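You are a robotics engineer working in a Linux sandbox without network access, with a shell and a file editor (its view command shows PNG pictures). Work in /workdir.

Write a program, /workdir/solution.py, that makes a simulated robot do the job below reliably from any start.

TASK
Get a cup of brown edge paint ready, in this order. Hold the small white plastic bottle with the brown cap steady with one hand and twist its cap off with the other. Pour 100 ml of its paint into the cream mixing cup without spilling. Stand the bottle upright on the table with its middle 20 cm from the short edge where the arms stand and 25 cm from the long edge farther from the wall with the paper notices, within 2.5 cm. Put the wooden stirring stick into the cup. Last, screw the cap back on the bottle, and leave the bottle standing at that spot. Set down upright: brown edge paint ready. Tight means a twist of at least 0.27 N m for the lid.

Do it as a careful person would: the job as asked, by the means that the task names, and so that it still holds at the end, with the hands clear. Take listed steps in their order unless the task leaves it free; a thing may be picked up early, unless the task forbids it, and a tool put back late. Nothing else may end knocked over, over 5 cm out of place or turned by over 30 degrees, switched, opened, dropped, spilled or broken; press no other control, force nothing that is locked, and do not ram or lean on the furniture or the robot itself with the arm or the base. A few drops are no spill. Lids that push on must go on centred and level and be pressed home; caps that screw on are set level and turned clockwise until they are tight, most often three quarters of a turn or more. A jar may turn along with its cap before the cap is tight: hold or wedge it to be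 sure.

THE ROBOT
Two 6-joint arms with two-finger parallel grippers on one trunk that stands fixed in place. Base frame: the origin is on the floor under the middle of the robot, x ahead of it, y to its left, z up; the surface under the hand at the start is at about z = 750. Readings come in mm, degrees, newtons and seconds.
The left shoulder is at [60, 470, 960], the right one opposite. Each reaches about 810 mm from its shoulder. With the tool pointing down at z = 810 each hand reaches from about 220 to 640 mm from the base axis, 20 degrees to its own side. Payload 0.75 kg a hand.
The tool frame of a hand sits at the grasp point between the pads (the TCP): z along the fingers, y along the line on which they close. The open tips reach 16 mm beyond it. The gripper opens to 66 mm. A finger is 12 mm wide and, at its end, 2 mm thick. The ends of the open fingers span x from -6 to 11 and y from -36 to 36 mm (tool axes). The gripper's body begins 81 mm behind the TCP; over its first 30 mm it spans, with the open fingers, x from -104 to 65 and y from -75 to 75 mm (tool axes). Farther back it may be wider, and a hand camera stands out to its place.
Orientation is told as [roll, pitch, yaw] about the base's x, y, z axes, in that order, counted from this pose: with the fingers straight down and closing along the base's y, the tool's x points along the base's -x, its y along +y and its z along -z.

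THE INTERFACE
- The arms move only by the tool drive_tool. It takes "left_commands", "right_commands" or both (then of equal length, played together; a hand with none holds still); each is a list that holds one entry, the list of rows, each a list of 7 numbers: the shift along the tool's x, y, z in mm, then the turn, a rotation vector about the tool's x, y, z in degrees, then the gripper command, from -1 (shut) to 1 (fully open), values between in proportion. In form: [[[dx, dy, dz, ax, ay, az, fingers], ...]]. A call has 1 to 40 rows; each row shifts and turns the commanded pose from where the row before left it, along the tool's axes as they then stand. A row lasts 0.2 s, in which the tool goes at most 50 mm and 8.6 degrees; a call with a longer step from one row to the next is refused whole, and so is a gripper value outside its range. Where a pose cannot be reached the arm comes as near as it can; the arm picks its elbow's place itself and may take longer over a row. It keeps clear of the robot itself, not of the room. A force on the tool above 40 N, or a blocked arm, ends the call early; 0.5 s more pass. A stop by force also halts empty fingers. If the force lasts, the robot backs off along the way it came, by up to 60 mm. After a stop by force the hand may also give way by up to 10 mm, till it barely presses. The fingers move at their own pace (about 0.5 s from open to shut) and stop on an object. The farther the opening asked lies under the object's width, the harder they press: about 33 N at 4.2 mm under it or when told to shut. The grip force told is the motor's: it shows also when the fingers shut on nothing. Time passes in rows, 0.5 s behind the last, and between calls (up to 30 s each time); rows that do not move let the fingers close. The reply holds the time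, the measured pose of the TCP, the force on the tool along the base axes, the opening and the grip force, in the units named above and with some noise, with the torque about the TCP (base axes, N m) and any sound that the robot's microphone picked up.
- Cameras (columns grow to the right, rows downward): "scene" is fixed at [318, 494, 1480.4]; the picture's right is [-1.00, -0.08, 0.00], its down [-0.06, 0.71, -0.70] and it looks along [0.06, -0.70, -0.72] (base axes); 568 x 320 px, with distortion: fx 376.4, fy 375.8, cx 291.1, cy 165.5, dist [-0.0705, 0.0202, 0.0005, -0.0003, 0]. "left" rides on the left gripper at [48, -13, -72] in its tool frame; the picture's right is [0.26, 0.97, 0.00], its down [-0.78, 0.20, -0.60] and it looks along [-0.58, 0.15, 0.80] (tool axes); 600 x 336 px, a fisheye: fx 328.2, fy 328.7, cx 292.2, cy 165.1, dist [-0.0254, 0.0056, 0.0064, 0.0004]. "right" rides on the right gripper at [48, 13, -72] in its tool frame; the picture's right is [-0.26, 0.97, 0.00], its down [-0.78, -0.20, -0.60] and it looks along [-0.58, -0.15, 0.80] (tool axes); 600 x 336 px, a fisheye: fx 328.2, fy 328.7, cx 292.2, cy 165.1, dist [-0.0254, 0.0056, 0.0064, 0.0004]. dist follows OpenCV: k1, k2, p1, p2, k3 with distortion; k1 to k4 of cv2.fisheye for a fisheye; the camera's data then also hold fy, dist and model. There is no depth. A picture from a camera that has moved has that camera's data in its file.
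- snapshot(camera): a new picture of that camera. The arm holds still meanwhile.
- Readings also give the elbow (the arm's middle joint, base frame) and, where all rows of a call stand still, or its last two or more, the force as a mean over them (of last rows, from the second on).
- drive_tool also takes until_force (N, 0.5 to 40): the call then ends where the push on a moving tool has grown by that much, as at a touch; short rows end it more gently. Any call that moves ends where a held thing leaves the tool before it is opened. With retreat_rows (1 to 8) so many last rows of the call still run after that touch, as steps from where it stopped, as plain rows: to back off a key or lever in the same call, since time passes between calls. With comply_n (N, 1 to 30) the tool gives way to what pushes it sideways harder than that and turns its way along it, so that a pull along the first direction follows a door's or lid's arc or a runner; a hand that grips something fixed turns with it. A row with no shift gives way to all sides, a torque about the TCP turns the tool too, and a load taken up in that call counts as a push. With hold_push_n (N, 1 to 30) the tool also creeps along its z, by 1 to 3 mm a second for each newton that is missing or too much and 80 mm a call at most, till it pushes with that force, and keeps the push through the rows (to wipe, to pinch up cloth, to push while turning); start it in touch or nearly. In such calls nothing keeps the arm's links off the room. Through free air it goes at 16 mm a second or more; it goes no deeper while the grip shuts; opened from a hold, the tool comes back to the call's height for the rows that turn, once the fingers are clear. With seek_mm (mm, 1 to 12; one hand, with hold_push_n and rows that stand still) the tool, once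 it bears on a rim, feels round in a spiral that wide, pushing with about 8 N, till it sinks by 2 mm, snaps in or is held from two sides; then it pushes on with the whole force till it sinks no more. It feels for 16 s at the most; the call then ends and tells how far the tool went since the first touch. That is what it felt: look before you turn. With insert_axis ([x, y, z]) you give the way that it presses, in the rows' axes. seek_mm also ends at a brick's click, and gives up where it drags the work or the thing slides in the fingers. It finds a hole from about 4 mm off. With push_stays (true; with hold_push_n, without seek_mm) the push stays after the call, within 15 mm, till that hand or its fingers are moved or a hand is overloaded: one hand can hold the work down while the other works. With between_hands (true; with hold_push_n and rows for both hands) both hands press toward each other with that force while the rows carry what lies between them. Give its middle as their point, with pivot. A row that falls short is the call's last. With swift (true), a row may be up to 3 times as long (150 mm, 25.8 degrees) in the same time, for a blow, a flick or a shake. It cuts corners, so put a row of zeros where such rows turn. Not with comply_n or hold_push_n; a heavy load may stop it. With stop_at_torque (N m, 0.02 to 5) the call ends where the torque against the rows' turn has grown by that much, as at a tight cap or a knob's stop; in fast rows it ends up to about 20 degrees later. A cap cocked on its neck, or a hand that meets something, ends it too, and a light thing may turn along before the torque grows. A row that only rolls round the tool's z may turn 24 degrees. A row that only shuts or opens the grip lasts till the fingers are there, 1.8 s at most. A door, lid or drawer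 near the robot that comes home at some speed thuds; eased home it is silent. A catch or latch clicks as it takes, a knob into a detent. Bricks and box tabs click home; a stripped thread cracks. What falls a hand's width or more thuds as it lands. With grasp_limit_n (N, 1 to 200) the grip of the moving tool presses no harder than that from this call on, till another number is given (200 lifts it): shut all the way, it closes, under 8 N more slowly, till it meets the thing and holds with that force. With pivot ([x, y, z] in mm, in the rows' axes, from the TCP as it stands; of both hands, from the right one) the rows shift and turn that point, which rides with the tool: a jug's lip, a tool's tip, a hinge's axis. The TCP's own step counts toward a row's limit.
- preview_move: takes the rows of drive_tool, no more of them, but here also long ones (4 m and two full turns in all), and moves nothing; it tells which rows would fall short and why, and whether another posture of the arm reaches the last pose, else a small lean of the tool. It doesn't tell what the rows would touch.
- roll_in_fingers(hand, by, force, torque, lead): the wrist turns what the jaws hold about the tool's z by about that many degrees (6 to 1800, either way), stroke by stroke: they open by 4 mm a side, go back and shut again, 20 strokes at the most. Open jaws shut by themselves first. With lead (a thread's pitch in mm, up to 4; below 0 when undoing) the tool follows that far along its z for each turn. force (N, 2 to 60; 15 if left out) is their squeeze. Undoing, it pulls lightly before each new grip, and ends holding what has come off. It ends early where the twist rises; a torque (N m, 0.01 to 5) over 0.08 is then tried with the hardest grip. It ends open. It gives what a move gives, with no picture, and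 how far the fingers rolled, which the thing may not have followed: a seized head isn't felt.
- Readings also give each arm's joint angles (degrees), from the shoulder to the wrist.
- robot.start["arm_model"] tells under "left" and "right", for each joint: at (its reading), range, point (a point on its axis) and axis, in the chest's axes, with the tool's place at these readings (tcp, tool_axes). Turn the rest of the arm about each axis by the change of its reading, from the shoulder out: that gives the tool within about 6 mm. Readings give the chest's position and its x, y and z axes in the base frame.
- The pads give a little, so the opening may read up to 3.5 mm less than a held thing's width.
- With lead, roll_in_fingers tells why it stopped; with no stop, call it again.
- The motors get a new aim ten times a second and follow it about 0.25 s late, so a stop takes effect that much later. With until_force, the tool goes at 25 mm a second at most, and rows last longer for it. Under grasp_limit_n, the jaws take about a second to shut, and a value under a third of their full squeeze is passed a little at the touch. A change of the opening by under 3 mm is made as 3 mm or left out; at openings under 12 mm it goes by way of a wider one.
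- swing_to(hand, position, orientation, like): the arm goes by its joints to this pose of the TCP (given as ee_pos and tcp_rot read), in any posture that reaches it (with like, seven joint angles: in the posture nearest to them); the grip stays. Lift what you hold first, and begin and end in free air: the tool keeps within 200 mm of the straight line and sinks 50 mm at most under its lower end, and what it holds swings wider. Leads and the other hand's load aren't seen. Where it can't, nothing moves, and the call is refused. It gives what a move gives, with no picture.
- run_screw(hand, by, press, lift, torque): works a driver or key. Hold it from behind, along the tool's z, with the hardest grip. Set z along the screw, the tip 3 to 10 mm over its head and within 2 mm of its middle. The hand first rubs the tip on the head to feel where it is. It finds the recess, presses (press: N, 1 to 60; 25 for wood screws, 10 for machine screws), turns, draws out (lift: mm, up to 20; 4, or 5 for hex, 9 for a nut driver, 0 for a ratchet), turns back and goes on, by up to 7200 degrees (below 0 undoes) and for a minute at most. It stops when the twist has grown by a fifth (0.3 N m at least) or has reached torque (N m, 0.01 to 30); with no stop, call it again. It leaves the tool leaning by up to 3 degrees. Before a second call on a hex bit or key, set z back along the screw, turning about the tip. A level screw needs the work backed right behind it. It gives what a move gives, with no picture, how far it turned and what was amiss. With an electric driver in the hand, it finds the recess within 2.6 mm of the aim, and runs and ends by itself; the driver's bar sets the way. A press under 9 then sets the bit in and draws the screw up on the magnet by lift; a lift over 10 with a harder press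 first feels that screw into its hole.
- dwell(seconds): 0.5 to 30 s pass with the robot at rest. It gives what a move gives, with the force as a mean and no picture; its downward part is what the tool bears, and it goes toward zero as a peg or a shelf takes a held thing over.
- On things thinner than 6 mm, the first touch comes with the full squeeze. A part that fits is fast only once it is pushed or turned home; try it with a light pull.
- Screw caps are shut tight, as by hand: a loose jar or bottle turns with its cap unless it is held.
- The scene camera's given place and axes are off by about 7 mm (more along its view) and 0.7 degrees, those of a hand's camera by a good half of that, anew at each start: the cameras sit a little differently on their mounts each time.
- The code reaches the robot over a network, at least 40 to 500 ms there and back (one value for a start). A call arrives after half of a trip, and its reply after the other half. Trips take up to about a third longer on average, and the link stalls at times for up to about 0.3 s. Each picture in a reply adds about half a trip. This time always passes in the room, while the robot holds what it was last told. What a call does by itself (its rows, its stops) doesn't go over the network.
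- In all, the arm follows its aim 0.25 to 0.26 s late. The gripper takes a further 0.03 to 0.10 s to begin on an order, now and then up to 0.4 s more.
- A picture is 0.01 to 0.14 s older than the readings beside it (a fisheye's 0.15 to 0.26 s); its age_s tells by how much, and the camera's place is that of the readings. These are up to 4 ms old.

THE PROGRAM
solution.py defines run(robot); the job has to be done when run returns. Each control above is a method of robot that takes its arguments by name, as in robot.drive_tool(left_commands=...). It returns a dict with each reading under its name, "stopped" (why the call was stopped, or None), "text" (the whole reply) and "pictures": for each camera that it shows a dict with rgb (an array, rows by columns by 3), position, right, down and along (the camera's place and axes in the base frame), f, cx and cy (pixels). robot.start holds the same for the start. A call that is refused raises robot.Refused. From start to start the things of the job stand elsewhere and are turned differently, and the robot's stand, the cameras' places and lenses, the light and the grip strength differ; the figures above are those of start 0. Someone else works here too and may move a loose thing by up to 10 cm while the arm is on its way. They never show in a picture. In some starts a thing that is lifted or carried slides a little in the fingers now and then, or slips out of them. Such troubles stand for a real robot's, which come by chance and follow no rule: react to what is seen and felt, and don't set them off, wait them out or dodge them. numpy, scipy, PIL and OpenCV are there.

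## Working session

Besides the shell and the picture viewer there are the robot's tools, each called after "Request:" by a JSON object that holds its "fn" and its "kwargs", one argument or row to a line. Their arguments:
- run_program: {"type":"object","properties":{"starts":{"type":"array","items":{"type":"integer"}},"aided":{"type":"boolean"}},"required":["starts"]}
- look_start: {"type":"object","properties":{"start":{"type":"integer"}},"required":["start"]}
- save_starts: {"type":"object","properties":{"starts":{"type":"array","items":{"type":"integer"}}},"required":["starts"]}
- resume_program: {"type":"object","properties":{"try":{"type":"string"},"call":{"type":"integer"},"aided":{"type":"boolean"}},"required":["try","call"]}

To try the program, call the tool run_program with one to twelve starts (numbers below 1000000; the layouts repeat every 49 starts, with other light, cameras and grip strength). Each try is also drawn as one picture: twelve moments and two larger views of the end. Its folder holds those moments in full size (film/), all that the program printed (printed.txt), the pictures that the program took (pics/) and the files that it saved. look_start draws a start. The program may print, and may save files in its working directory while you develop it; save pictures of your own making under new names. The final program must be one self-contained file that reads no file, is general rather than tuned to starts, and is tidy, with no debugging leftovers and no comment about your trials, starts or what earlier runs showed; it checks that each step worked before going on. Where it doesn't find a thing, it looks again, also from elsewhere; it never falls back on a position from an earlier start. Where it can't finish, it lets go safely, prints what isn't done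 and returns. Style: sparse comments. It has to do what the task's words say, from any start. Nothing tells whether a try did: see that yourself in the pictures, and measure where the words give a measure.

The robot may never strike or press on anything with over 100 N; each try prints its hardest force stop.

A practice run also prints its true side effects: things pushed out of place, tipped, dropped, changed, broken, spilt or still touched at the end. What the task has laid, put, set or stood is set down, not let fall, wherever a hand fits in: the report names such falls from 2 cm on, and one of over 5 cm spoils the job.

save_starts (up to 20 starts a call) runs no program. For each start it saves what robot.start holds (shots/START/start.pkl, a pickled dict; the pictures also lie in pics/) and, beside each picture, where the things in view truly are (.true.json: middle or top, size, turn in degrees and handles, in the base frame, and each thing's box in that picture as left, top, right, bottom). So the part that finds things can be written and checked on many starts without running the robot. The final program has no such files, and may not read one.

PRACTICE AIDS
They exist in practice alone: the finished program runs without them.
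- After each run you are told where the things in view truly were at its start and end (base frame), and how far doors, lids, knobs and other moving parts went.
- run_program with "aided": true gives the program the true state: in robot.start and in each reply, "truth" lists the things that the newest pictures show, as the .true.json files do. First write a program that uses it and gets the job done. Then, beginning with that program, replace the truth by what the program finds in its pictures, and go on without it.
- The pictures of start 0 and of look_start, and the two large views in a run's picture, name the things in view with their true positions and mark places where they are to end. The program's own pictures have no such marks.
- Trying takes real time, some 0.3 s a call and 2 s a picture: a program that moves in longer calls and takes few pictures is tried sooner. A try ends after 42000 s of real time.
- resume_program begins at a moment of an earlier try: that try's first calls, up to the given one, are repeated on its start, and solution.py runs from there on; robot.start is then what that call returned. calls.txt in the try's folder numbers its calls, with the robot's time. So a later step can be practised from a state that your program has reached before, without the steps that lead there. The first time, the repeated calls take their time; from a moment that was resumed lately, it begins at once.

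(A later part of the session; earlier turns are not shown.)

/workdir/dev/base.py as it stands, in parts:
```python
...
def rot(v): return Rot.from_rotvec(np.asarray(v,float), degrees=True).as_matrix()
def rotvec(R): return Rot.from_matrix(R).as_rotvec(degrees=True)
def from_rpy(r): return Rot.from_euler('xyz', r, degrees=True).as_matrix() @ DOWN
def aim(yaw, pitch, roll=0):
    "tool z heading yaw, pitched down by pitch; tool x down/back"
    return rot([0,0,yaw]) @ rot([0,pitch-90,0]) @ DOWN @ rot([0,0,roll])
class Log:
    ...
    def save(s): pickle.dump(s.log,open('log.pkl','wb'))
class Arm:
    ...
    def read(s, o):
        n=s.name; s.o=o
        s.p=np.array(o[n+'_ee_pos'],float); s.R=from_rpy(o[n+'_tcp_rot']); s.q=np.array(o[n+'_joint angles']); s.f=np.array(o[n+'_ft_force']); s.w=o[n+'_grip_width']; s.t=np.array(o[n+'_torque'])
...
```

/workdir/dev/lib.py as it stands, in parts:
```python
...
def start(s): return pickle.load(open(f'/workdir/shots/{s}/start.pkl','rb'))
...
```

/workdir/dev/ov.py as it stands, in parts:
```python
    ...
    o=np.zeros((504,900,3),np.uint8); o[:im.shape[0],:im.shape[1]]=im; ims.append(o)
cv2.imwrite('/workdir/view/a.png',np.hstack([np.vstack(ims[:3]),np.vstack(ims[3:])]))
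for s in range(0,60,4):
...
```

```bash
cd /workdir; ls runs/005_start0 runs/005_start0/*/; cut -c1-200 runs/005_start0/printed.txt | grep -v leather | head -75; head -20 runs/005_start0/calls.txt | cut -c1-200
cat > dev/mos.py <<'E'
import sys,cv2,numpy as np,glob,os
def mos(ims,cols=3,out='/workdir/view/a.png'):
    h=max(i.shape[0] for i in ims); w=max(i.shape[1] for i in ims)
    o=np.zeros((h*((len(ims)+cols-1)//cols),w*cols,3),np.uint8)
    for k,i in enumerate(ims): o[k//cols*h:k//cols*h+i.shape[0],k%cols*w:k%cols*w+i.shape[1]]=i
    cv2.imwrite(out,o)
if __name__=='__main__':
    ims=[]
    for f in sys.argv[2:]:
        im=cv2.imread(f); cv2.putText(im,os.path.basename(f)[:-4],(5,18),0,0.55,(0,0,255),2); ims.append(im)
    mos(ims,int(sys.argv[1]))
E
python3 dev/mos.py 3 $(ls runs/005_start0/pics/*.png | tail -12)
```

```text
runs/005_start0:
calls.txt
film
film.png
log.pkl
pics
printed.txt
solution.py

runs/005_start0/film/:
00_0s.png
01_5s.png
02_10s.png
03_16s.png
04_22s.png
05_22s.png
06_27s.png
07_36s.png
08_42s.png
09_47s.png
10_50s.png
11_50s.png

runs/005_start0/pics/:
000_left.json
000_left.png
000_right.json
000_right.png
000_scene.json
000_scene.png
030_scene.json
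030_scene.png
032_right.json
032_right.png
034_right.json
034_right.png
036_right.json
036_right.png
039_right.json
039_right.png
042_right.json
042_right.png
045_right.json
045_right.png
047_right.json
047_right.png
052_left.json
052_left.png
055_left.json
055_left.png
057_left.json
057_left.png
059_left.json
059_left.png
060_scene.json
060_scene.png
right t 0.8 p [ 350.4 -229.1 1046.8] err [ 0.1 -0.1  0. ] [-0.1 -0.1  0. ] q [39.8  3.8  0.  87.9 -0.1 88.9 39.6] f [1.7 1.1 0.3] [0.07 0.08 0.01] w 66.1 None
clock: 0.8
left_ee_pos: [282.0, 69.2, 1045.7]
left_tcp_rot: [0.7, 0.3, 0.0]
left_ft_force: [-6.9, 12.3, -8.3]
left_mean force: [-5.38, 9.75, -6.08]
left_torque: [-0.44, -0.21, 0.04]
left_grip_width: 66.1
left_gripper_force: 0.0
left_joint angles: [61.1, 20.7, 0.0, 64.3, 0.0, 95.8, 61.0]
left_elbow: [137.9, 327.9, 1219.0]
right_ee_pos: [350.4, -229.1, 1046.8]
right_tcp_rot: [-0.5, 0.3, 0.1]
right_ft_force: [1.7, 1.1, 0.3]
right_mean force: [0.78, -0.14, 0.5]
right_torque: [0.07, 0.08, 0.01]
right_grip_width: 66.1
right_gripper_force: 0.0
right_joint angles: [39.8, 3.8, 0.0, 87.9, -0.1, 88.9, 39.6]
right_elbow: [121.1, -419.2, 1254.9]
right joints allow a turn about the tool's z of: [130.0, -210.0]
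chest position: [0.1, -0.1, 960.0]
chest axes: [[1.0, 0.0, 0.0], [0.0, 1.0, 0.0], [0.0, 0.0, 1.0]]
dict_keys(['stopped', 'text', 'clock', 'left_ee_pos', 'left_tcp_rot', 'left_ft_force', 'left_mean force', 'left_torque', 'left_grip_width', 'left_gripper_force', 'left_joint angles', 'left_elbow', 'ri
right t 1.6 p [ 350.4 -229.1 1046.8] err [ 0.1 -0.1  0. ] [-0.1 -0.1  0. ] q [39.8  3.8  0.  87.9 -0.1 88.9 39.6] f [2.  0.3 0.5] [ 0.09  0.12 -0.01] w 66.1 None
right t 2.4 p [ 350.3 -229.1 1046.8] err [ 0.  -0.1  0. ] [-0.1 -0.1  0. ] q [39.8  3.8  0.  87.9 -0.1 88.9 39.6] f [0.9 0.6 0.3] [ 0.09  0.06 -0.01] w 66.1 None
right t 3.5 p [ 349.9 -229.  1097. ] err [-0.4  0.   0.2] [ 0.2 -0.5  0.1] q [39.8  3.9  0.  78.1 -0.1 98.  39.6] f [-11.   -9.9  -8.9] [ 0.3  -0.23  0.03] w 66.1 None
right t 4.3 p [ 349.7 -228.9 1098. ] err [-0.6  0.1  1.2] [ 0.2 -0.5  0.1] q [39.8  4.   0.  77.8 -0.1 98.3 39.6] f [-10.5  -9.1  -9.1] [ 0.35 -0.26  0.05] w 66.1 None
right t 5.2 p [ 349.8 -228.9 1098.1] err [-0.5  0.1  1.3] [ 0.2 -0.5  0.1] q [39.8  4.   0.  77.8 -0.1 98.3 39.6] f [-10.1  -8.5  -8.6] [ 0.32 -0.29  0.03] w 66.1 None
right t 6.2 p [ 351.6 -227.4 1051.4] err [1.3 1.6 4.6] [ 0.1 -0.3 -0. ] q [39.8  4.   0.  86.7 -0.1 89.5 39.7] f [5.4 2.8 6.1] [-0.14  0.36  0.04] w 66.1 None
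right t 7.0 p [ 351.8 -227.2 1050.5] err [1.5 1.8 3.7] [ 0.1 -0.3 -0. ] q [39.9  4.   0.  86.9 -0.1 89.4 39.7] f [3.5 2.5 5.6] [-0.17  0.36 -0.01] w 66.1 None
right t 7.8 p [ 351.9 -227.1 1050.1] err [-0.4  1.9  3.3] [ 0.1 -0.3 -0. ] q [39.9  4.   0.  86.9 -0.2 89.3 39.7] f [1.7 2.1 4.6] [-0.16  0.36 -0.02] w 66.1 None
right t 8.7 p [ 352.3 -227.6 1050.1] err [-2.   1.4  3.3] [ 0.1 -0.4 -0. ] q [39.8  4.   0.  87.  -0.2 89.2 39.6] f [-2.1  0.1  2.8] [-0.16  0.36 -0.04] w 66.1 None
right t 9.5 p [ 353.4 -229.  1049.9] err [-2.9  0.   3.1] [ 0.1 -0.3  0.1] q [39.5  4.1  0.  87.  -0.2 89.2 39.3] f [-8.5 -6.1 -2.1] [-0.09  0.26 -0.03] w 66.1 None
right t 10.3 p [ 355.5 -229.  1049. ] err [-2.8  0.   2.2] [ 0.1 -0.3 -0. ] q [39.3  4.4  0.  86.7 -0.2 89.2 39.1] f [-11.2  -8.7  -6.9] [ 0.13 -0.04 -0.01] w 66.1 None
right t 11.1 p [ 355.7 -229.  1049.1] err [-0.6  0.   2.3] [ 0.1 -0.3 -0. ] q [39.3  4.4  0.  86.6 -0.2 89.2 39.1] f [-2.9 -3.1  1.5] [-0.07  0.22  0.  ] w 66.1 None
right t 11.9 p [ 355.1 -228.5 1049.3] err [0.8 0.5 2.5] [ 0.1 -0.3  0.1] q [39.4  4.4  0.  86.6 -0.2 89.2 39.2] f [4.  2.6 4. ] [-0.01  0.1  -0.01] w 66.1 None
right t 12.8 p [ 353.4 -228.9 1046.2] err [ 1.1  0.1 -0.6] [-0.2 -0.   0.1] q [39.6  4.4  0.  87.2 -0.2 89.1 39.4] f [8.1 5.6 7.4] [-0.21  0.36  0.01] w 66.1 None
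right t 13.6 p [ 351.4 -227.8 1044.5] err [ 1.1  1.2 -2.3] [-0.4  0.2  0. ] q [39.8  4.4  0.  87.6 -0.2 89.  39.6] f [9.7 7.1 6.3] [-0.19  0.38  0.05] w 66.1 None
right t 14.4 p [ 351.2 -228.  1044.1] err [ 0.9  1.  -4.7] [-0.4  0.3  0. ] q [39.8  4.4  0.  87.6 -0.2 89.  39.6] f [ 3.   1.6 -2.6] [ 0.21 -0.14  0.03] w 66.1 None
right t 15.2 p [ 350.4 -228.6 1044.1] err [ 0.1  0.4 -6.7] [-0.6  0.5  0. ] q [39.8  4.4  0.  87.6 -0.2 89.3 39.6] f [-0.4 -1.4 -7.7] [ 0.3  -0.26 -0.02] w 66.1 None
right t 16.0 p [ 350.1 -228.9 1046.1] err [-0.2  0.1 -6.7] [-0.6  0.5  0.1] q [39.8  4.4  0.  87.3 -0.2 89.8 39.6] f [-2.7 -1.8 -8.4] [ 0.31 -0.27  0.  ] w 66.1 None
right t 16.8 p [ 350.3 -228.7 1047.9] err [ 0.   0.3 -6.9] [-0.6  0.5  0.1] q [39.8  4.4  0.  86.9 -0.2 90.1 39.6] f [-3.  -2.8 -8.2] [ 0.31 -0.3   0.01] w 66.1 None
right t 17.6 p [ 350.3 -228.7 1048.4] err [ 0.   0.3 -4.4] [-0.6  0.5  0.1] q [39.8  4.4  0.  86.8 -0.2 90.2 39.6] f [ 1.4  0.7 -3.5] [ 0.1   0.09 -0.01] w 66.1 None
right t 18.4 p [ 350.8 -227.9 1048.5] err [ 0.5  1.1 -2.3] [-0.4  0.3  0.1] q [39.8  4.4  0.  86.8 -0.2 89.9 39.6] f [7.7 6.3 5. ] [-0.23  0.34  0.03] w 66.1 None
right t 19.2 p [ 351.3 -227.9 1047.6] err [ 1.   1.1 -1.2] [-0.4  0.2  0.1] q [39.8  4.3  0.  87.1 -0.2 89.6 39.6] f [8.8 6.9 6.6] [-0.2   0.37  0.03] w 66.1 None
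right t 20.1 p [ 351.1 -228.4 1045.5] err [ 0.8  0.6 -1.3] [-0.4  0.3  0.1] q [39.8  4.3  0.  87.4 -0.2 89.3 39.6] f [9.1 7.8 5. ] [-0.24  0.4  -0.03] w 66.1 None
left t 22.3 p [ 298.8  246.9 1045.9] err [-1.2 -3.1 -4.1] [ 0.5  0.8 -0.1] q [43.1 -5.   0.  98.6  0.  88.  43. ] f [ 12.2 -11.6   5.4] [0.31 0.31 0.06] w 66.1 None
taken
[{'name': 'brown paint bottle', 'centre': [400.0, -135.0, 824.0], 'size': [56.0, 56.0, 148.0], 'yaw': -90.0, 'tilt': 0, 'foot_top_z': [750.0, 898.0]}, {'name': 'mixing cup', 'centre': [480.0, -2.0, 79
right t 24.8 p [ 399.5 -137.7 1053. ] err [-0.5 -2.7  3. ] [-0.1 -0.2 -0.2] q [44.5 24.4  0.  57.1 -0.2 98.4 -0.4] f [-12.5 -13.3  -8.1] [ 0.14 -0.21 -0.04] w 66.1 None
right t 26.1 p [ 400.6 -134.4  994.1] err [0.6 0.6 4.1] [-0.1 -0.2 -0. ] q [44.7 24.5  0.  68.3 -0.2 87.2 -0.4] f [4.6 4.4 5.8] [-0.28  0.27  0.  ] w 66.1 None
right t 27.3 p [ 400.  -135.3  958.5] err [ 0.  -0.3  8.5] [ 0.2 -0.5 -0. ] q [44.6 24.8  0.  74.7 -0.2 80.1 -0.4] f [2.4 0.9 5.8] [-0.26  0.26  0.  ] w 66.1 None
right t 28.3 p [ 401.4 -134.2  934. ] err [1.4 0.8 9. ] [ 0.2 -0.5 -0. ] q [44.6 26.1  0.  77.4 -0.2 76.1 -0.4] f [1.9 1.8 4.5] [-0.29  0.26 -0.02] w 66.1 None
right t 29.6 p [ 399.2 -135.2  984.1] err [ -0.8  -0.2 -15.9] [-1.6  1.3  0.1] q [44.7 25.9  0.  68.  -0.2 88.2 -0.4] f [ 0.9  0.3 -8.5] [ 0.25 -0.27  0.  ] w 66.1 None
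right t 31.9 p [ 399.2 -134.5  987.9] err [ -0.8   0.5 -12.1] [-1.2  1.2  0.4] q [44.7 25.7  0.  67.5  0.  88.5 44.2] f [-0.6 -1.3 -5.8] [ 0.33 -0.25  0.02] w 66.1 None
right t 35.6 p [ 400.7 -134.6  987.6] err [  0.7   0.4 -12.4] [-1.2  0.7 -0.5] q [ 44.7  25.6   0.   67.7  -0.3  88.1 -44.8] f [ 7.9  8.8 -1.3] [ 0.12  0.05 -0.06] w 66.1 None
right t 38.0 p [ 400.6 -134.4  991.1] err [ 0.6  0.6 -8.9] [-1.1  0.7 -0.1] q [ 44.7  25.5   0.   67.2  -0.3  88.6 -90.3] f [ 3.8  4.3 -1.8] [ 0.1  -0.2  -0.05] w 66.1 None
right t 41.8 p [ 352.  -297.8 1044.8] err [ 2.   2.2 -5.2] [-0.1  0.2  0.7] q [ 30.5  -3.6   0.   97.2   0.   86.7 -15.2] f [11.6  7.3  2.8] [ 0.07 -0.36  0.02] w 66.1 None
every row is in reach
left t 45.9 p [343.8  60.4 954. ] err [-4.4  2.2  4. ] [ 0.3 -0.2  0.3] q [  44.3   12.1    0.   124.5  126.4   36.  -144.2] f [-9.8  8.4  4.8] [ 0.43 -0.05  0.16] w 66.1 None
left t 47.5 p [361.8   2.9 881.1] err [-1.7  1.7  4.8] [0.3 0.2 0.2] q [  48.6   29.9    0.   113.   138.    38.3 -154.4] f [-8.5 10.   6. ] [0.47 0.   0.12] w 66.1 None
left t 48.6 p [374.6 -43.5 863.7] err [-1.1  0.7  4.5] [-0.1 -0.3 -0.2] q [  51.3   37.9    0.   101.8  139.    35.4 -153.5] f [-8.  12.8  5.7] [-0.31 -0.14 -0.29] w 66.1 None
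left t 49.8 p [384.6 -79.4 849.6] err [-0.8  1.1  4.1] [-0.2 -0.1 -0. ] q [  53.1   44.2    0.    91.9  138.5   31.9 -150.9] f [-9.6 14.   5.3] [-0.41  0.01 -0.17] w 66.1 None
1 0.8 s drive_tool
2 1.6 s drive_tool
3 2.4 s drive_tool
4 3.5 s drive_tool
5 4.3 s drive_tool
6 5.2 s drive_tool
7 6.2 s drive_tool
8 7.0 s drive_tool
9 7.8 s drive_tool
10 8.7 s drive_tool
11 9.5 s drive_tool
12 10.3 s drive_tool
13 11.1 s drive_tool
14 11.9 s drive_tool
15 12.8 s drive_tool
16 13.6 s drive_tool
17 14.4 s drive_tool
18 15.2 s drive_tool
19 16.0 s drive_tool
20 16.8 s drive_tool
```

View /workdir/view/a.png

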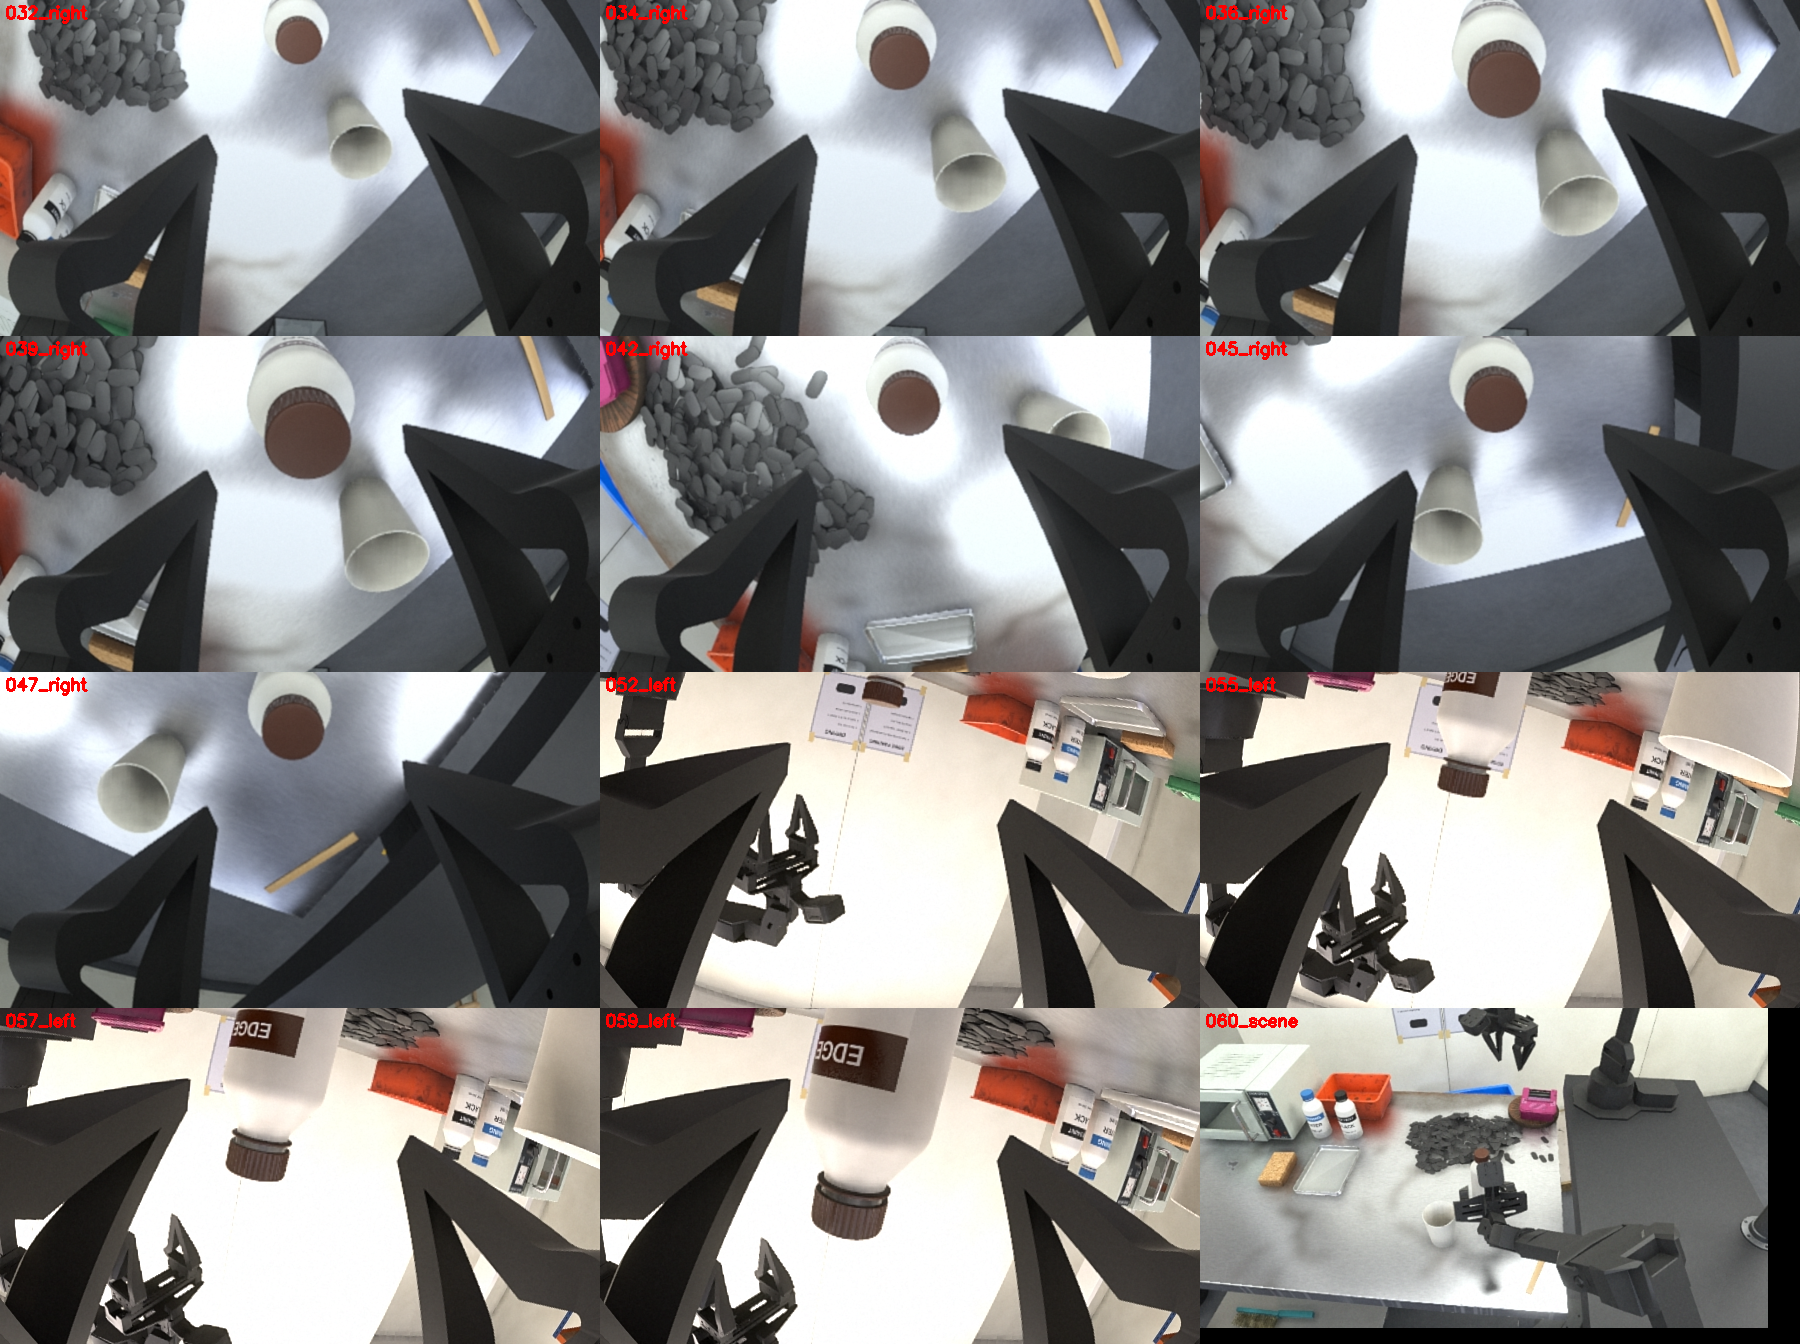

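```bash
cd /workdir; cat >> dev/base.py <<'E'
class Kin:
    def __init__(s, start, name):
        m=start['arm_model'][name]; J=[0,1,3,4,5,6]
        s.chest=np.array(start['chest position'],float).round()
        s.at=np.array(m['at'])[J]; s.ax=np.array(m['axis'])[J]; s.ax/=np.linalg.norm(s.ax,axis=1)[:,None]
        s.pt=np.array(m['point'])[J]+s.chest; s.rng=np.array(m['range'])[J]
        s.p0=np.array(m['tcp'])+s.chest; s.R0=Rot.from_matrix(np.array(m['tool_axes']).T).as_matrix()
    def fk(s,q,jac=False):
        R=np.eye(3); t=np.zeros(3); A=[];P=[]
        for i in range(6):
            A.append(R@s.ax[i]); P.append(R@s.pt[i]+t)
            Ri=rot(s.ax[i]*(q[i]-s.at[i])); t=t+R@(s.pt[i]-Ri@s.pt[i]); R=R@Ri
        p=R@s.p0+t; R=R@s.R0
        if not jac: return p,R
        A=np.array(A);P=np.array(P)
        return p,R,np.vstack([np.cross(A,p-P).T*np.pi/180,A.T])
    def ik(s,p,R,q):
        q=np.array(q,float)
        for i in range(30):
            a,B,J=s.fk(q,True); e=np.r_[p-a,rotvec(R@B.T)]
            if np.abs(e).max()<1e-3: break
            q+=np.clip(np.linalg.solve(J.T@J+1e-6*np.eye(6),J.T@e),-15,15)
        return q
E
cat > dev/an1.py <<'E'
import sys; sys.path.insert(0,'/workdir/dev')
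from base import *
np.set_printoptions(precision=2,suppress=True,linewidth=200)
log=pickle.load(open(sys.argv[1],'rb')); n=sys.argv[2]
st=log[0][2]; K=Kin(st,n); J6=[0,1,3,4,5,6]
cp=np.array(st[n+'_ee_pos']); cR=from_rpy(st[n+'_tcp_rot'])
for name,k,o in log[1:]:
    if name!='drive_tool' or n+'_commands' not in k: continue
    for r in k[n+'_commands'][0]:
        cp=cp+cR@r[:3]; cR=cR@rot(r[3:6])
    q=np.array(o[n+'_joint angles'])[J6]; p=np.array(o[n+'_ee_pos']); R=from_rpy(o[n+'_tcp_rot'])
    qm=K.ik(p,R,q); qc=K.ik(cp,cR,q); a,B,J=K.fk(q,True)
    tau=J[:3].T@np.array(o[n+'_ft_force'])*180/np.pi/1000+J[3:].T@np.array(o[n+'_torque'])
    print(o['clock'],len(k[n+'_commands'][0]),'qc',qc[:3],'e',qm-qc,'tau',tau,'fkerr',(p-a).round(1))
E
python3 dev/an1.py runs/005_start0/log.pkl right;python3 dev/an1.py runs/005_start0/log.pkl left
```

```text
0.8 1 qc [39.71  3.83 87.85] e [ 0.05 -0.01  0.01 -0.14 -0.01  0.06] tau [-0.08  0.08 -0.49  0.06 -0.38 -0.01] fkerr [ 0.4 -0.2  0.1]
1.6 1 qc [39.71  3.83 87.85] e [ 0.05 -0.01  0.01 -0.14 -0.01  0.06] tau [-0.41 -0.   -0.48 -0.06 -0.31  0.01] fkerr [ 0.4 -0.2  0.1]
2.4 1 qc [39.71  3.83 87.85] e [ 0.06 -0.02  0.03 -0.14 -0.02  0.07] tau [-0.05 -0.03 -0.33  0.08 -0.23  0.01] fkerr [ 0.3 -0.2  0.1]
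3.5 2 qc [39.71  4.37 77.58] e [ 0.13 -0.42  0.49 -0.17 -0.59  0.  ] tau [-0.19  0.96  4.61 -0.02  2.59 -0.03] fkerr [ 0.1 -0.  -0.2]
4.3 1 qc [39.71  4.37 77.58] e [ 0.16 -0.41  0.29 -0.17 -0.39  0.03] tau [-0.06  1.09  4.46  0.06  2.35 -0.05] fkerr [-0.2  0.1 -0.1]
5.2 1 qc [39.71  4.37 77.58] e [ 0.15 -0.39  0.24 -0.17 -0.37  0.03] tau [ 0.    0.99  4.2   0.05  2.21 -0.03] fkerr [-0.1  0.1 -0. ]
6.2 2 qc [39.71  3.83 87.85] e [ 0.12  0.17 -1.1  -0.11  0.63  0.12] tau [-0.45 -1.41 -2.67 -0.14 -0.82 -0.04] fkerr [-0.3 -0.2 -0.3]
7.0 1 qc [39.71  3.83 87.85] e [ 0.12  0.23 -1.   -0.11  0.47  0.13] tau [-0.13 -1.35 -2.17  0.03 -0.47  0.01] fkerr [ 0.6 -0.2 -0.1]
7.8 1 qc [39.52  4.12 87.48] e [ 0.32 -0.04 -0.58 -0.11  0.33  0.32] tau [ 0.18 -1.13 -1.54  0.21 -0.15  0.02] fkerr [ 0.2 -0.1 -0.5]
8.7 1 qc [39.33  4.42 87.1 ] e [ 0.45 -0.39 -0.14 -0.17  0.15  0.45] tau [ 0.5  -0.82 -0.14  0.39  0.69  0.04] fkerr [ 0.2 -0.1 -0. ]
9.5 1 qc [39.14  4.72 86.71] e [ 0.33 -0.65  0.23 -0.11  0.12  0.24] tau [0.23 0.12 3.03 0.24 2.34 0.03] fkerr [-0.1 -0.   0.5]
10.3 1 qc [38.95  5.02 86.33] e [ 0.32 -0.63  0.38 -0.11 -0.05  0.32] tau [0.12 1.26 4.86 0.15 2.71 0.01] fkerr [-0.1  0.  -0. ]
11.1 1 qc [39.14  4.72 86.71] e [ 0.11 -0.3  -0.06 -0.11  0.06  0.12] tau [-0.22 -0.73  0.63 -0.03  1.06 -0.  ] fkerr [-0.1 -0.2 -0.4]
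11.9 1 qc [39.33  4.42 87.1 ] e [ 0.04 -0.03 -0.44 -0.11  0.18 -0.06] tau [-0.21 -1.02 -2.09 -0.05 -0.86  0.01] fkerr [-0.3 -0.2 -0.2]
12.8 1 qc [39.52  4.12 87.48] e [-0.01  0.26 -0.22 -0.16  0.08 -0.11] tau [-0.31 -1.55 -3.83 -0.11 -1.53 -0.01] fkerr [ 0.2 -0.5 -0.2]
13.6 1 qc [39.71  3.83 87.85] e [ 0.13  0.6  -0.32 -0.18  0.13  0.13] tau [-0.23 -0.96 -3.98 -0.06 -1.96 -0.05] fkerr [-0.1  0.3  0.2]
14.4 1 qc [39.71  3.82 87.48] e [ 0.09  0.61  0.13 -0.12 -0.25  0.09] tau [-0.23  1.02 -0.17 -0.07 -0.92 -0.03] fkerr [-0.3  0.1 -0.2]
15.2 1 qc [39.71  3.81 87.11] e [ 0.11  0.61  0.51 -0.14 -0.35  0.11] tau [-0.33  2.42  2.14 -0.09 -0.19  0.02] fkerr [-0.3  0.2 -0.2]
16.0 1 qc [39.71  3.8  86.73] e [ 0.11  0.52  0.62 -0.14 -0.38  0.  ] tau [ 0.13  2.48  2.74  0.14  0.2  -0.  ] fkerr [-0.1  0.3  0.2]
16.8 1 qc [39.71  3.8  86.36] e [ 0.11  0.57  0.6  -0.14 -0.4   0.01] tau [-0.08  2.31  2.84  0.01  0.35 -0.01] fkerr [-0.2  0.2 -0.1]
17.6 1 qc [39.71  3.8  86.73] e [ 0.11  0.57  0.13 -0.14  0.07  0.01] tau [-0.14  1.46  0.72  0.07 -0.32  0.01] fkerr [-0.2  0.2 -0.1]
18.4 1 qc [39.71  3.81 87.11] e [ 0.14  0.55 -0.25 -0.12  0.19  0.04] tau [ 0.   -0.6  -3.12  0.02 -1.56 -0.03] fkerr [-0.5  0.3 -0. ]
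19.2 1 qc [39.71  3.82 87.48] e [ 0.13  0.56 -0.48 -0.18  0.33  0.03] tau [-0.09 -1.11 -3.86  0.01 -1.8  -0.03] fkerr [ 0.1  0.5 -0. ]
20.1 1 qc [39.71  3.83 87.85] e [ 0.05  0.53 -0.42 -0.12  0.37 -0.05] tau [ 0.04 -0.4  -3.52  0.1  -1.92  0.03] fkerr [-0.  -0.  -0.5]
24.8 8 qc [44.57 24.93 56.87] e [-0.11 -0.56  0.32 -0.2   0.14  0.06] tau [-0.4   1.9   4.99 -0.19  3.4   0.04] fkerr [ 0.  -0.4 -0.2]
26.1 3 qc [44.57 24.36 69.27] e [ 0.08  0.06 -0.88 -0.2   0.72  0.09] tau [-0.05 -2.17 -2.71 -0.04 -0.88 -0.  ] fkerr [ 0.1 -0.4  0.2]
27.3 2 qc [44.57 25.42 75.26] e [ 0.06 -0.71 -0.5  -0.2   0.71  0.09] tau [-0.5  -2.4  -1.94 -0.21 -0.11 -0.  ] fkerr [-0.3  0.1  0.4]
28.3 1 qc [44.57 26.56 78.3 ] e [ 0.03 -0.49 -0.97 -0.2   0.96  0.08] tau [-0.04 -1.83 -1.64 -0.03 -0.14  0.02] fkerr [0.1 0.2 0.6]
29.6 3 qc [44.57 24.25 67.52] e [ 0.14  1.58  0.53 -0.21 -0.11  0.05] tau [-0.2   3.7   1.93 -0.09 -0.6   0.  ] fkerr [-0.1 -0.   0.3]
31.9 8 qc [44.56 24.24 67.54] e [ 0.12  1.4   0.08 -0.02  0.21 -0.29] tau [-0.22  2.32  1.58 -0.04 -0.18 -0.02] fkerr [-0.2 -0.3 -0.2]
35.6 15 qc [44.58 24.25 67.53] e [ 0.12  1.35  0.21 -0.35 -0.22  0.64] tau [ 0.29  0.9  -2.23  0.26 -2.41  0.06] fkerr [ 0.3 -0.1 -0.2]
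38.0 8 qc [44.58 24.24 67.54] e [ 0.13  1.29 -0.36 -0.3   0.36  0.24] tau [ 0.14  0.83 -0.91  0.01 -1.36  0.05] fkerr [ 0.1  0.  -0.2]
41.8 15 qc [30.37 -4.36 97.01] e [ 0.12  0.73  0.17  0.04 -0.68 -0.58] tau [ 0.16 -0.14 -4.18 -0.04 -3.08 -0.02] fkerr [-0.1  0.1  0.3]
22.3 8 qc [42.64 -5.95 98.79] e [ 0.43  0.88 -0.17  0.18  0.22  0.31] tau [-0.02  0.11 -4.83  0.02 -2.89  0.06] fkerr [-0.   0.4  0.3]
45.9 17 qc [ 43.88  13.53 123.49] e [ 0.45 -1.4   0.95  0.33 -0.87 -0.04] tau [ 1.46 -2.    2.2  -0.75  0.53 -0.1 ] fkerr [-0.  -0.5  0.5]
47.5 4 qc [ 48.44  31.16 112.4 ] e [ 0.13 -1.19  0.6  -0.36 -0.92  0.78] tau [ 0.84 -1.92  2.31 -0.64  0.28 -0.07] fkerr [ 0.2  0.3 -0.6]
48.6 2 qc [ 51.26  38.64 101.3 ] e [-0.02 -0.7   0.41 -0.38  0.04  0.1 ] tau [ 0.38 -2.29  2.03 -0.6   0.9  -0.15] fkerr [ 0.5  0.  -0.1]
49.8 2 qc [53.14 44.91 91.3 ] e [-0.01 -0.68  0.57  0.06  0.09 -0.05] tau [ 0.89 -1.82  2.46 -0.49  0.92  0.05] fkerr [-0.3 -0.1 -0.6]
```

```bash
cd /workdir; cat dev/base.py - > solution.py <<'E'
J6=[0,1,3,4,5,6]
np.set_printoptions(precision=2,suppress=True,linewidth=200)
def run(robot):
    robot=Log(robot)
    try: body(robot)
    finally: robot.save()
def jgo(A,K,qa,qb,step=3.0):
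    n=max(1,int(np.ceil(np.abs(qb-qa).max()/step))); rows=[]
    for i in range(1,n+1):
        p,R=K.fk(qa+(qb-qa)*i/n)
        rows.append([*map(float,A.cR.T@(p-A.cp)),*map(float,rotvec(A.cR.T@R)),A.g]); A.cp,A.cR=p,R
    for i in range(0,n,40): o=A.robot.drive_tool(**{A.name+'_commands':[rows[i:i+40]]})
    A.read(o)
def sweep(A,K,q0):
    q=q0.copy()
    for d in [0.5]*5+[-0.5]*9+[0.5]*6+[0]:
        jgo(A,K,q,q+d); q=q+d
        qm=K.ik(A.p,A.R,A.q[J6]); print(A.name,d,qm-q,A.f)
    jgo(A,K,q,q0)
def body(robot):
    L,R=Arm(robot,'left'),Arm(robot,'right'); KL,KR=Kin(robot.start,'left'),Kin(robot.start,'right')
    q0=KR.ik(R.p,R.R,R.q[J6]); q1=KR.ik(np.array([400,-135,980.]),aim(45,90),q0); jgo(R,KR,q0,q1,2); print(q1,R.q)
    sweep(R,KR,q1); jgo(R,KR,q1,np.array([0,0,90,0,90,0.]),2)
    q0=KL.ik(L.p,L.R,L.q[J6]); q1=np.array([50,20,90,0,-30,0.]); 
    qa=np.array([50,0,90,0,60,0.]); jgo(L,KL,q0,qa,2); print(qa,L.q); jgo(L,KL,qa,q1,2); print(q1,L.q,L.p)
    q2=np.array([55,52,65,10,-25,0.]); jgo(L,KL,q1,q2,1.5); print(q2,L.q,L.p)
    sweep(L,KL,q2)
E
```

```text
(no output)
```

Request:
{"fn": "run_program", "kwargs": {
  "starts": [7]
}}

```text
start 7: the program ran to its end; ended at 72 s after 50 calls; force stops 0; side effects: none; picture: runs/006_start7/film.png
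truly, at the start (base frame, mm): brown paint bottle middle [301.0, -144.0, 824.0], turned 167.0 degrees; mixing cup middle [484.0, 10.0, 795.0], turned -48.0 degrees; steel table top [830.0, -220.0, 750.0], turned -90.0 degrees; stirring stick middle [345.0, 10.0, 752.0], turned 158.0 degrees; lid middle [301.0, -144.0, 893.0], turned 167.0 degrees; leather tab middle [378.0, -317.0, 761.0], turned 74.0 degrees; leather tab middle [385.0, -340.0, 763.0], turned 6.0 degrees; leather tab middle [408.0, -299.0, 758.0], turned -36.0 degrees; leather tab middle [409.0, -277.0, 757.0], turned 5.0 degrees; leather tab middle [388.0, -325.0, 759.0], turned -56.0 degrees; leather tab middle [382.0, -270.0, 754.0], turned 33.0 degrees; leather tab middle [419.0, -258.0, 758.0], turned 1.0 degrees; leather tab middle [362.0, -342.0, 761.0], turned -64.0 degrees; leather tab middle [416.0, -268.0, 756.0], turned -33.0 degrees; leather tab middle [414.0, -295.0, 757.0], turned 11.0 degrees; leather tab middle [370.0, -275.0, 752.0], turned 75.0 degrees
truly, at the end (base frame, mm): brown paint bottle middle [301.0, -144.0, 824.0], turned 167.0 degrees; mixing cup middle [484.0, 10.0, 795.0], turned -48.0 degrees; stirring stick middle [345.0, 10.0, 752.0], turned 158.0 degrees; lid middle [301.0, -144.0, 893.0], turned 167.0 degrees; leather tab middle [539.0, -223.0, 758.0], turned -51.0 degrees; leather tab middle [527.0, -229.0, 755.0], turned 25.0 degrees; leather tab middle [554.0, -213.0, 752.0], turned -19.0 degrees; leather tab middle [522.0, -237.0, 756.0], turned -4.0 degrees; leather tab middle [566.0, -226.0, 756.0], turned -36.0 degrees; leather tab middle [542.0, -249.0, 759.0], turned 30.0 degrees; leather tab middle [494.0, -252.0, 754.0], turned 14.0 degrees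; leather tab middle [557.0, -235.0, 752.0], turned -55.0 degrees; leather tab middle [530.0, -249.0, 754.0], turned 22.0 degrees; leather tab middle [584.0, -229.0, 757.0], turned -33.0 degrees; leather tab middle [556.0, -248.0, 756.0], turned -8.0 degrees; leather tab middle [472.0, -260.0, 758.0], turned -68.0 degrees
truly, parts that move: pink paint box flap turns from 0 (shut) to 115 (open) degrees: -0 at the start, -0 to -0 on the way, -0 at the end
 [-0.7  0.1 -1.2]
right -0.5 [ 0.22  1.21  0.15 -0.03  0.52  0.15] [-5.7 -3.5 -5.9]
right -0.5 [ 0.29  1.62  0.41 -0.08  0.36  0.15] [ 1.2  1.5 -5.7]
right -0.5 [ 0.3   2.    0.15 -0.21  0.65  0.32] [ 1.7  3.4 -6.6]
right -0.5 [ 0.25  1.81  0.56 -0.01  0.13  0.3 ] [ 2.8  3.2 -6.4]
right -0.5 [ 0.32  1.81  0.6  -0.2   0.27  0.45] [ 0.8  1.6 -6. ]
right -0.5 [ 0.34  1.87  0.41 -0.26  0.58  0.44] [ 1.4  2.3 -5.9]
right -0.5 [0.21 1.8  0.45 0.12 0.48 0.34] [ 0.4  1.7 -6.1]
right 0.5 [-0.16  1.24 -0.   -0.29 -0.11  0.06] [16.1 14.   4.9]
right 0.5 [-0.11  0.69 -0.14 -0.44 -0.19 -0.04] [ 5.3  4.4 -0.3]
right 0.5 [-0.16  0.24 -0.54 -0.37 -0.02 -0.17] [2.4 0.7 1. ]
right 0.5 [-0.07 -0.34 -0.37 -0.39 -0.19 -0.13] [ 0.5 -0.5  3.5]
right 0.5 [-0.2  -0.4  -0.52 -0.2  -0.18 -0.23] [0.6 1.  3.7]
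right 0.5 [-0.03 -0.27 -0.71 -0.48  0.07 -0.17] [1.  0.9 3.1]
right 0 [-0.03 -0.3  -0.43 -0.48  0.03 -0.17] [3.  1.2 4.4]
[50.  0. 90.  0. 60.  0.] [49.9  1.2  0.  89.6  0.3 60.4  0. ]
[ 50.  20.  90.   0. -30.   0.] [ 49.8  19.1   0.   90.   -0.3 -29.6   0.5] [ 468.8  -15.2 1162.3]
[ 55.  52.  65.  10. -25.   0.] [ 54.9  51.6   0.   65.1  10.4 -25.   -0.3] [ 497.9 -125.7  958.4]
left 0.5 [-0.17 -0.51 -0.46  0.4   0.34 -0.37] [-7.3 12.3  3.7]
left 0.5 [-0.19 -0.37 -1.02 -0.04  0.11 -0.22] [ 1.2 -1.6  3.9]
left 0.5 [-0.18 -0.39 -1.01 -0.04  0.11  0.01] [ 0.5 -1.1  3.9]
left 0.5 [-0.25 -0.39 -0.98 -0.33 -0.09  0.19] [ 1.5 -2.3  4. ]
left 0.5 [-0.26 -0.43 -0.8  -0.32 -0.12  0.46] [ 2.6 -1.6  3.8]
left -0.5 [ 0.1   0.14 -0.3   0.28  0.5  -0.09] [-3.5  2.2  0.9]
left -0.5 [0.16 0.68 0.04 0.29 0.71 0.05] [-7.7 11.6 -0.4]
left -0.5 [ 0.18  1.21 -0.13  0.58  0.69 -0.24] [-5.   6.5 -2. ]
left -0.5 [0.1  1.68 0.24 0.1  0.12 0.14] [-3.7  3.5 -3.4]
left -0.5 [0.1  2.11 0.3  0.32 0.54 0.05] [-0.9  0.4 -7.8]
left -0.5 [ 0.14  2.26  0.34  0.31  0.25 -0.03] [-0.9 -0.7 -7.7]
left -0.5 [ 0.15  2.15  0.31  0.54  0.5  -0.14] [ 2.5 -4.3 -8.7]
left -0.5 [ 0.2   2.13  0.49  0.55  0.61 -0.01] [-0.4 -1.1 -7.8]
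left -0.5 [0.16 2.1  0.67 0.26 0.39 0.28] [-0.3 -1.8 -7.3]
left 0.5 [-0.11  1.56 -0.04  0.3  -0.07 -0.34] [ 6.6 -9.1 -7.1]
left 0.5 [-0.11  1.02 -0.51  0.35 -0.08 -0.29] [ 5.1 -6.1 -2.8]
left 0.5 [-0.13  0.51 -0.62 -0.17 -0.16  0.15] [ 6.8 -9.  -0.9]
left 0.5 [-0.07 -0.02 -0.51 -0.14 -0.35  0.22] [ 5.2 -5.5  2.2]
left 0.5 [-0.14 -0.54 -0.47 -0.06  0.06  0.05] [ 2.1 -1.7  3.4]
left 0.5 [-0.2  -0.59 -0.75 -0.09  0.13 -0.09] [ 1.2 -1.   4.2]
left 0 [-0.18 -0.58 -0.63 -0.06  0.11 -0.15] [0.3 0.3 3.7]
```

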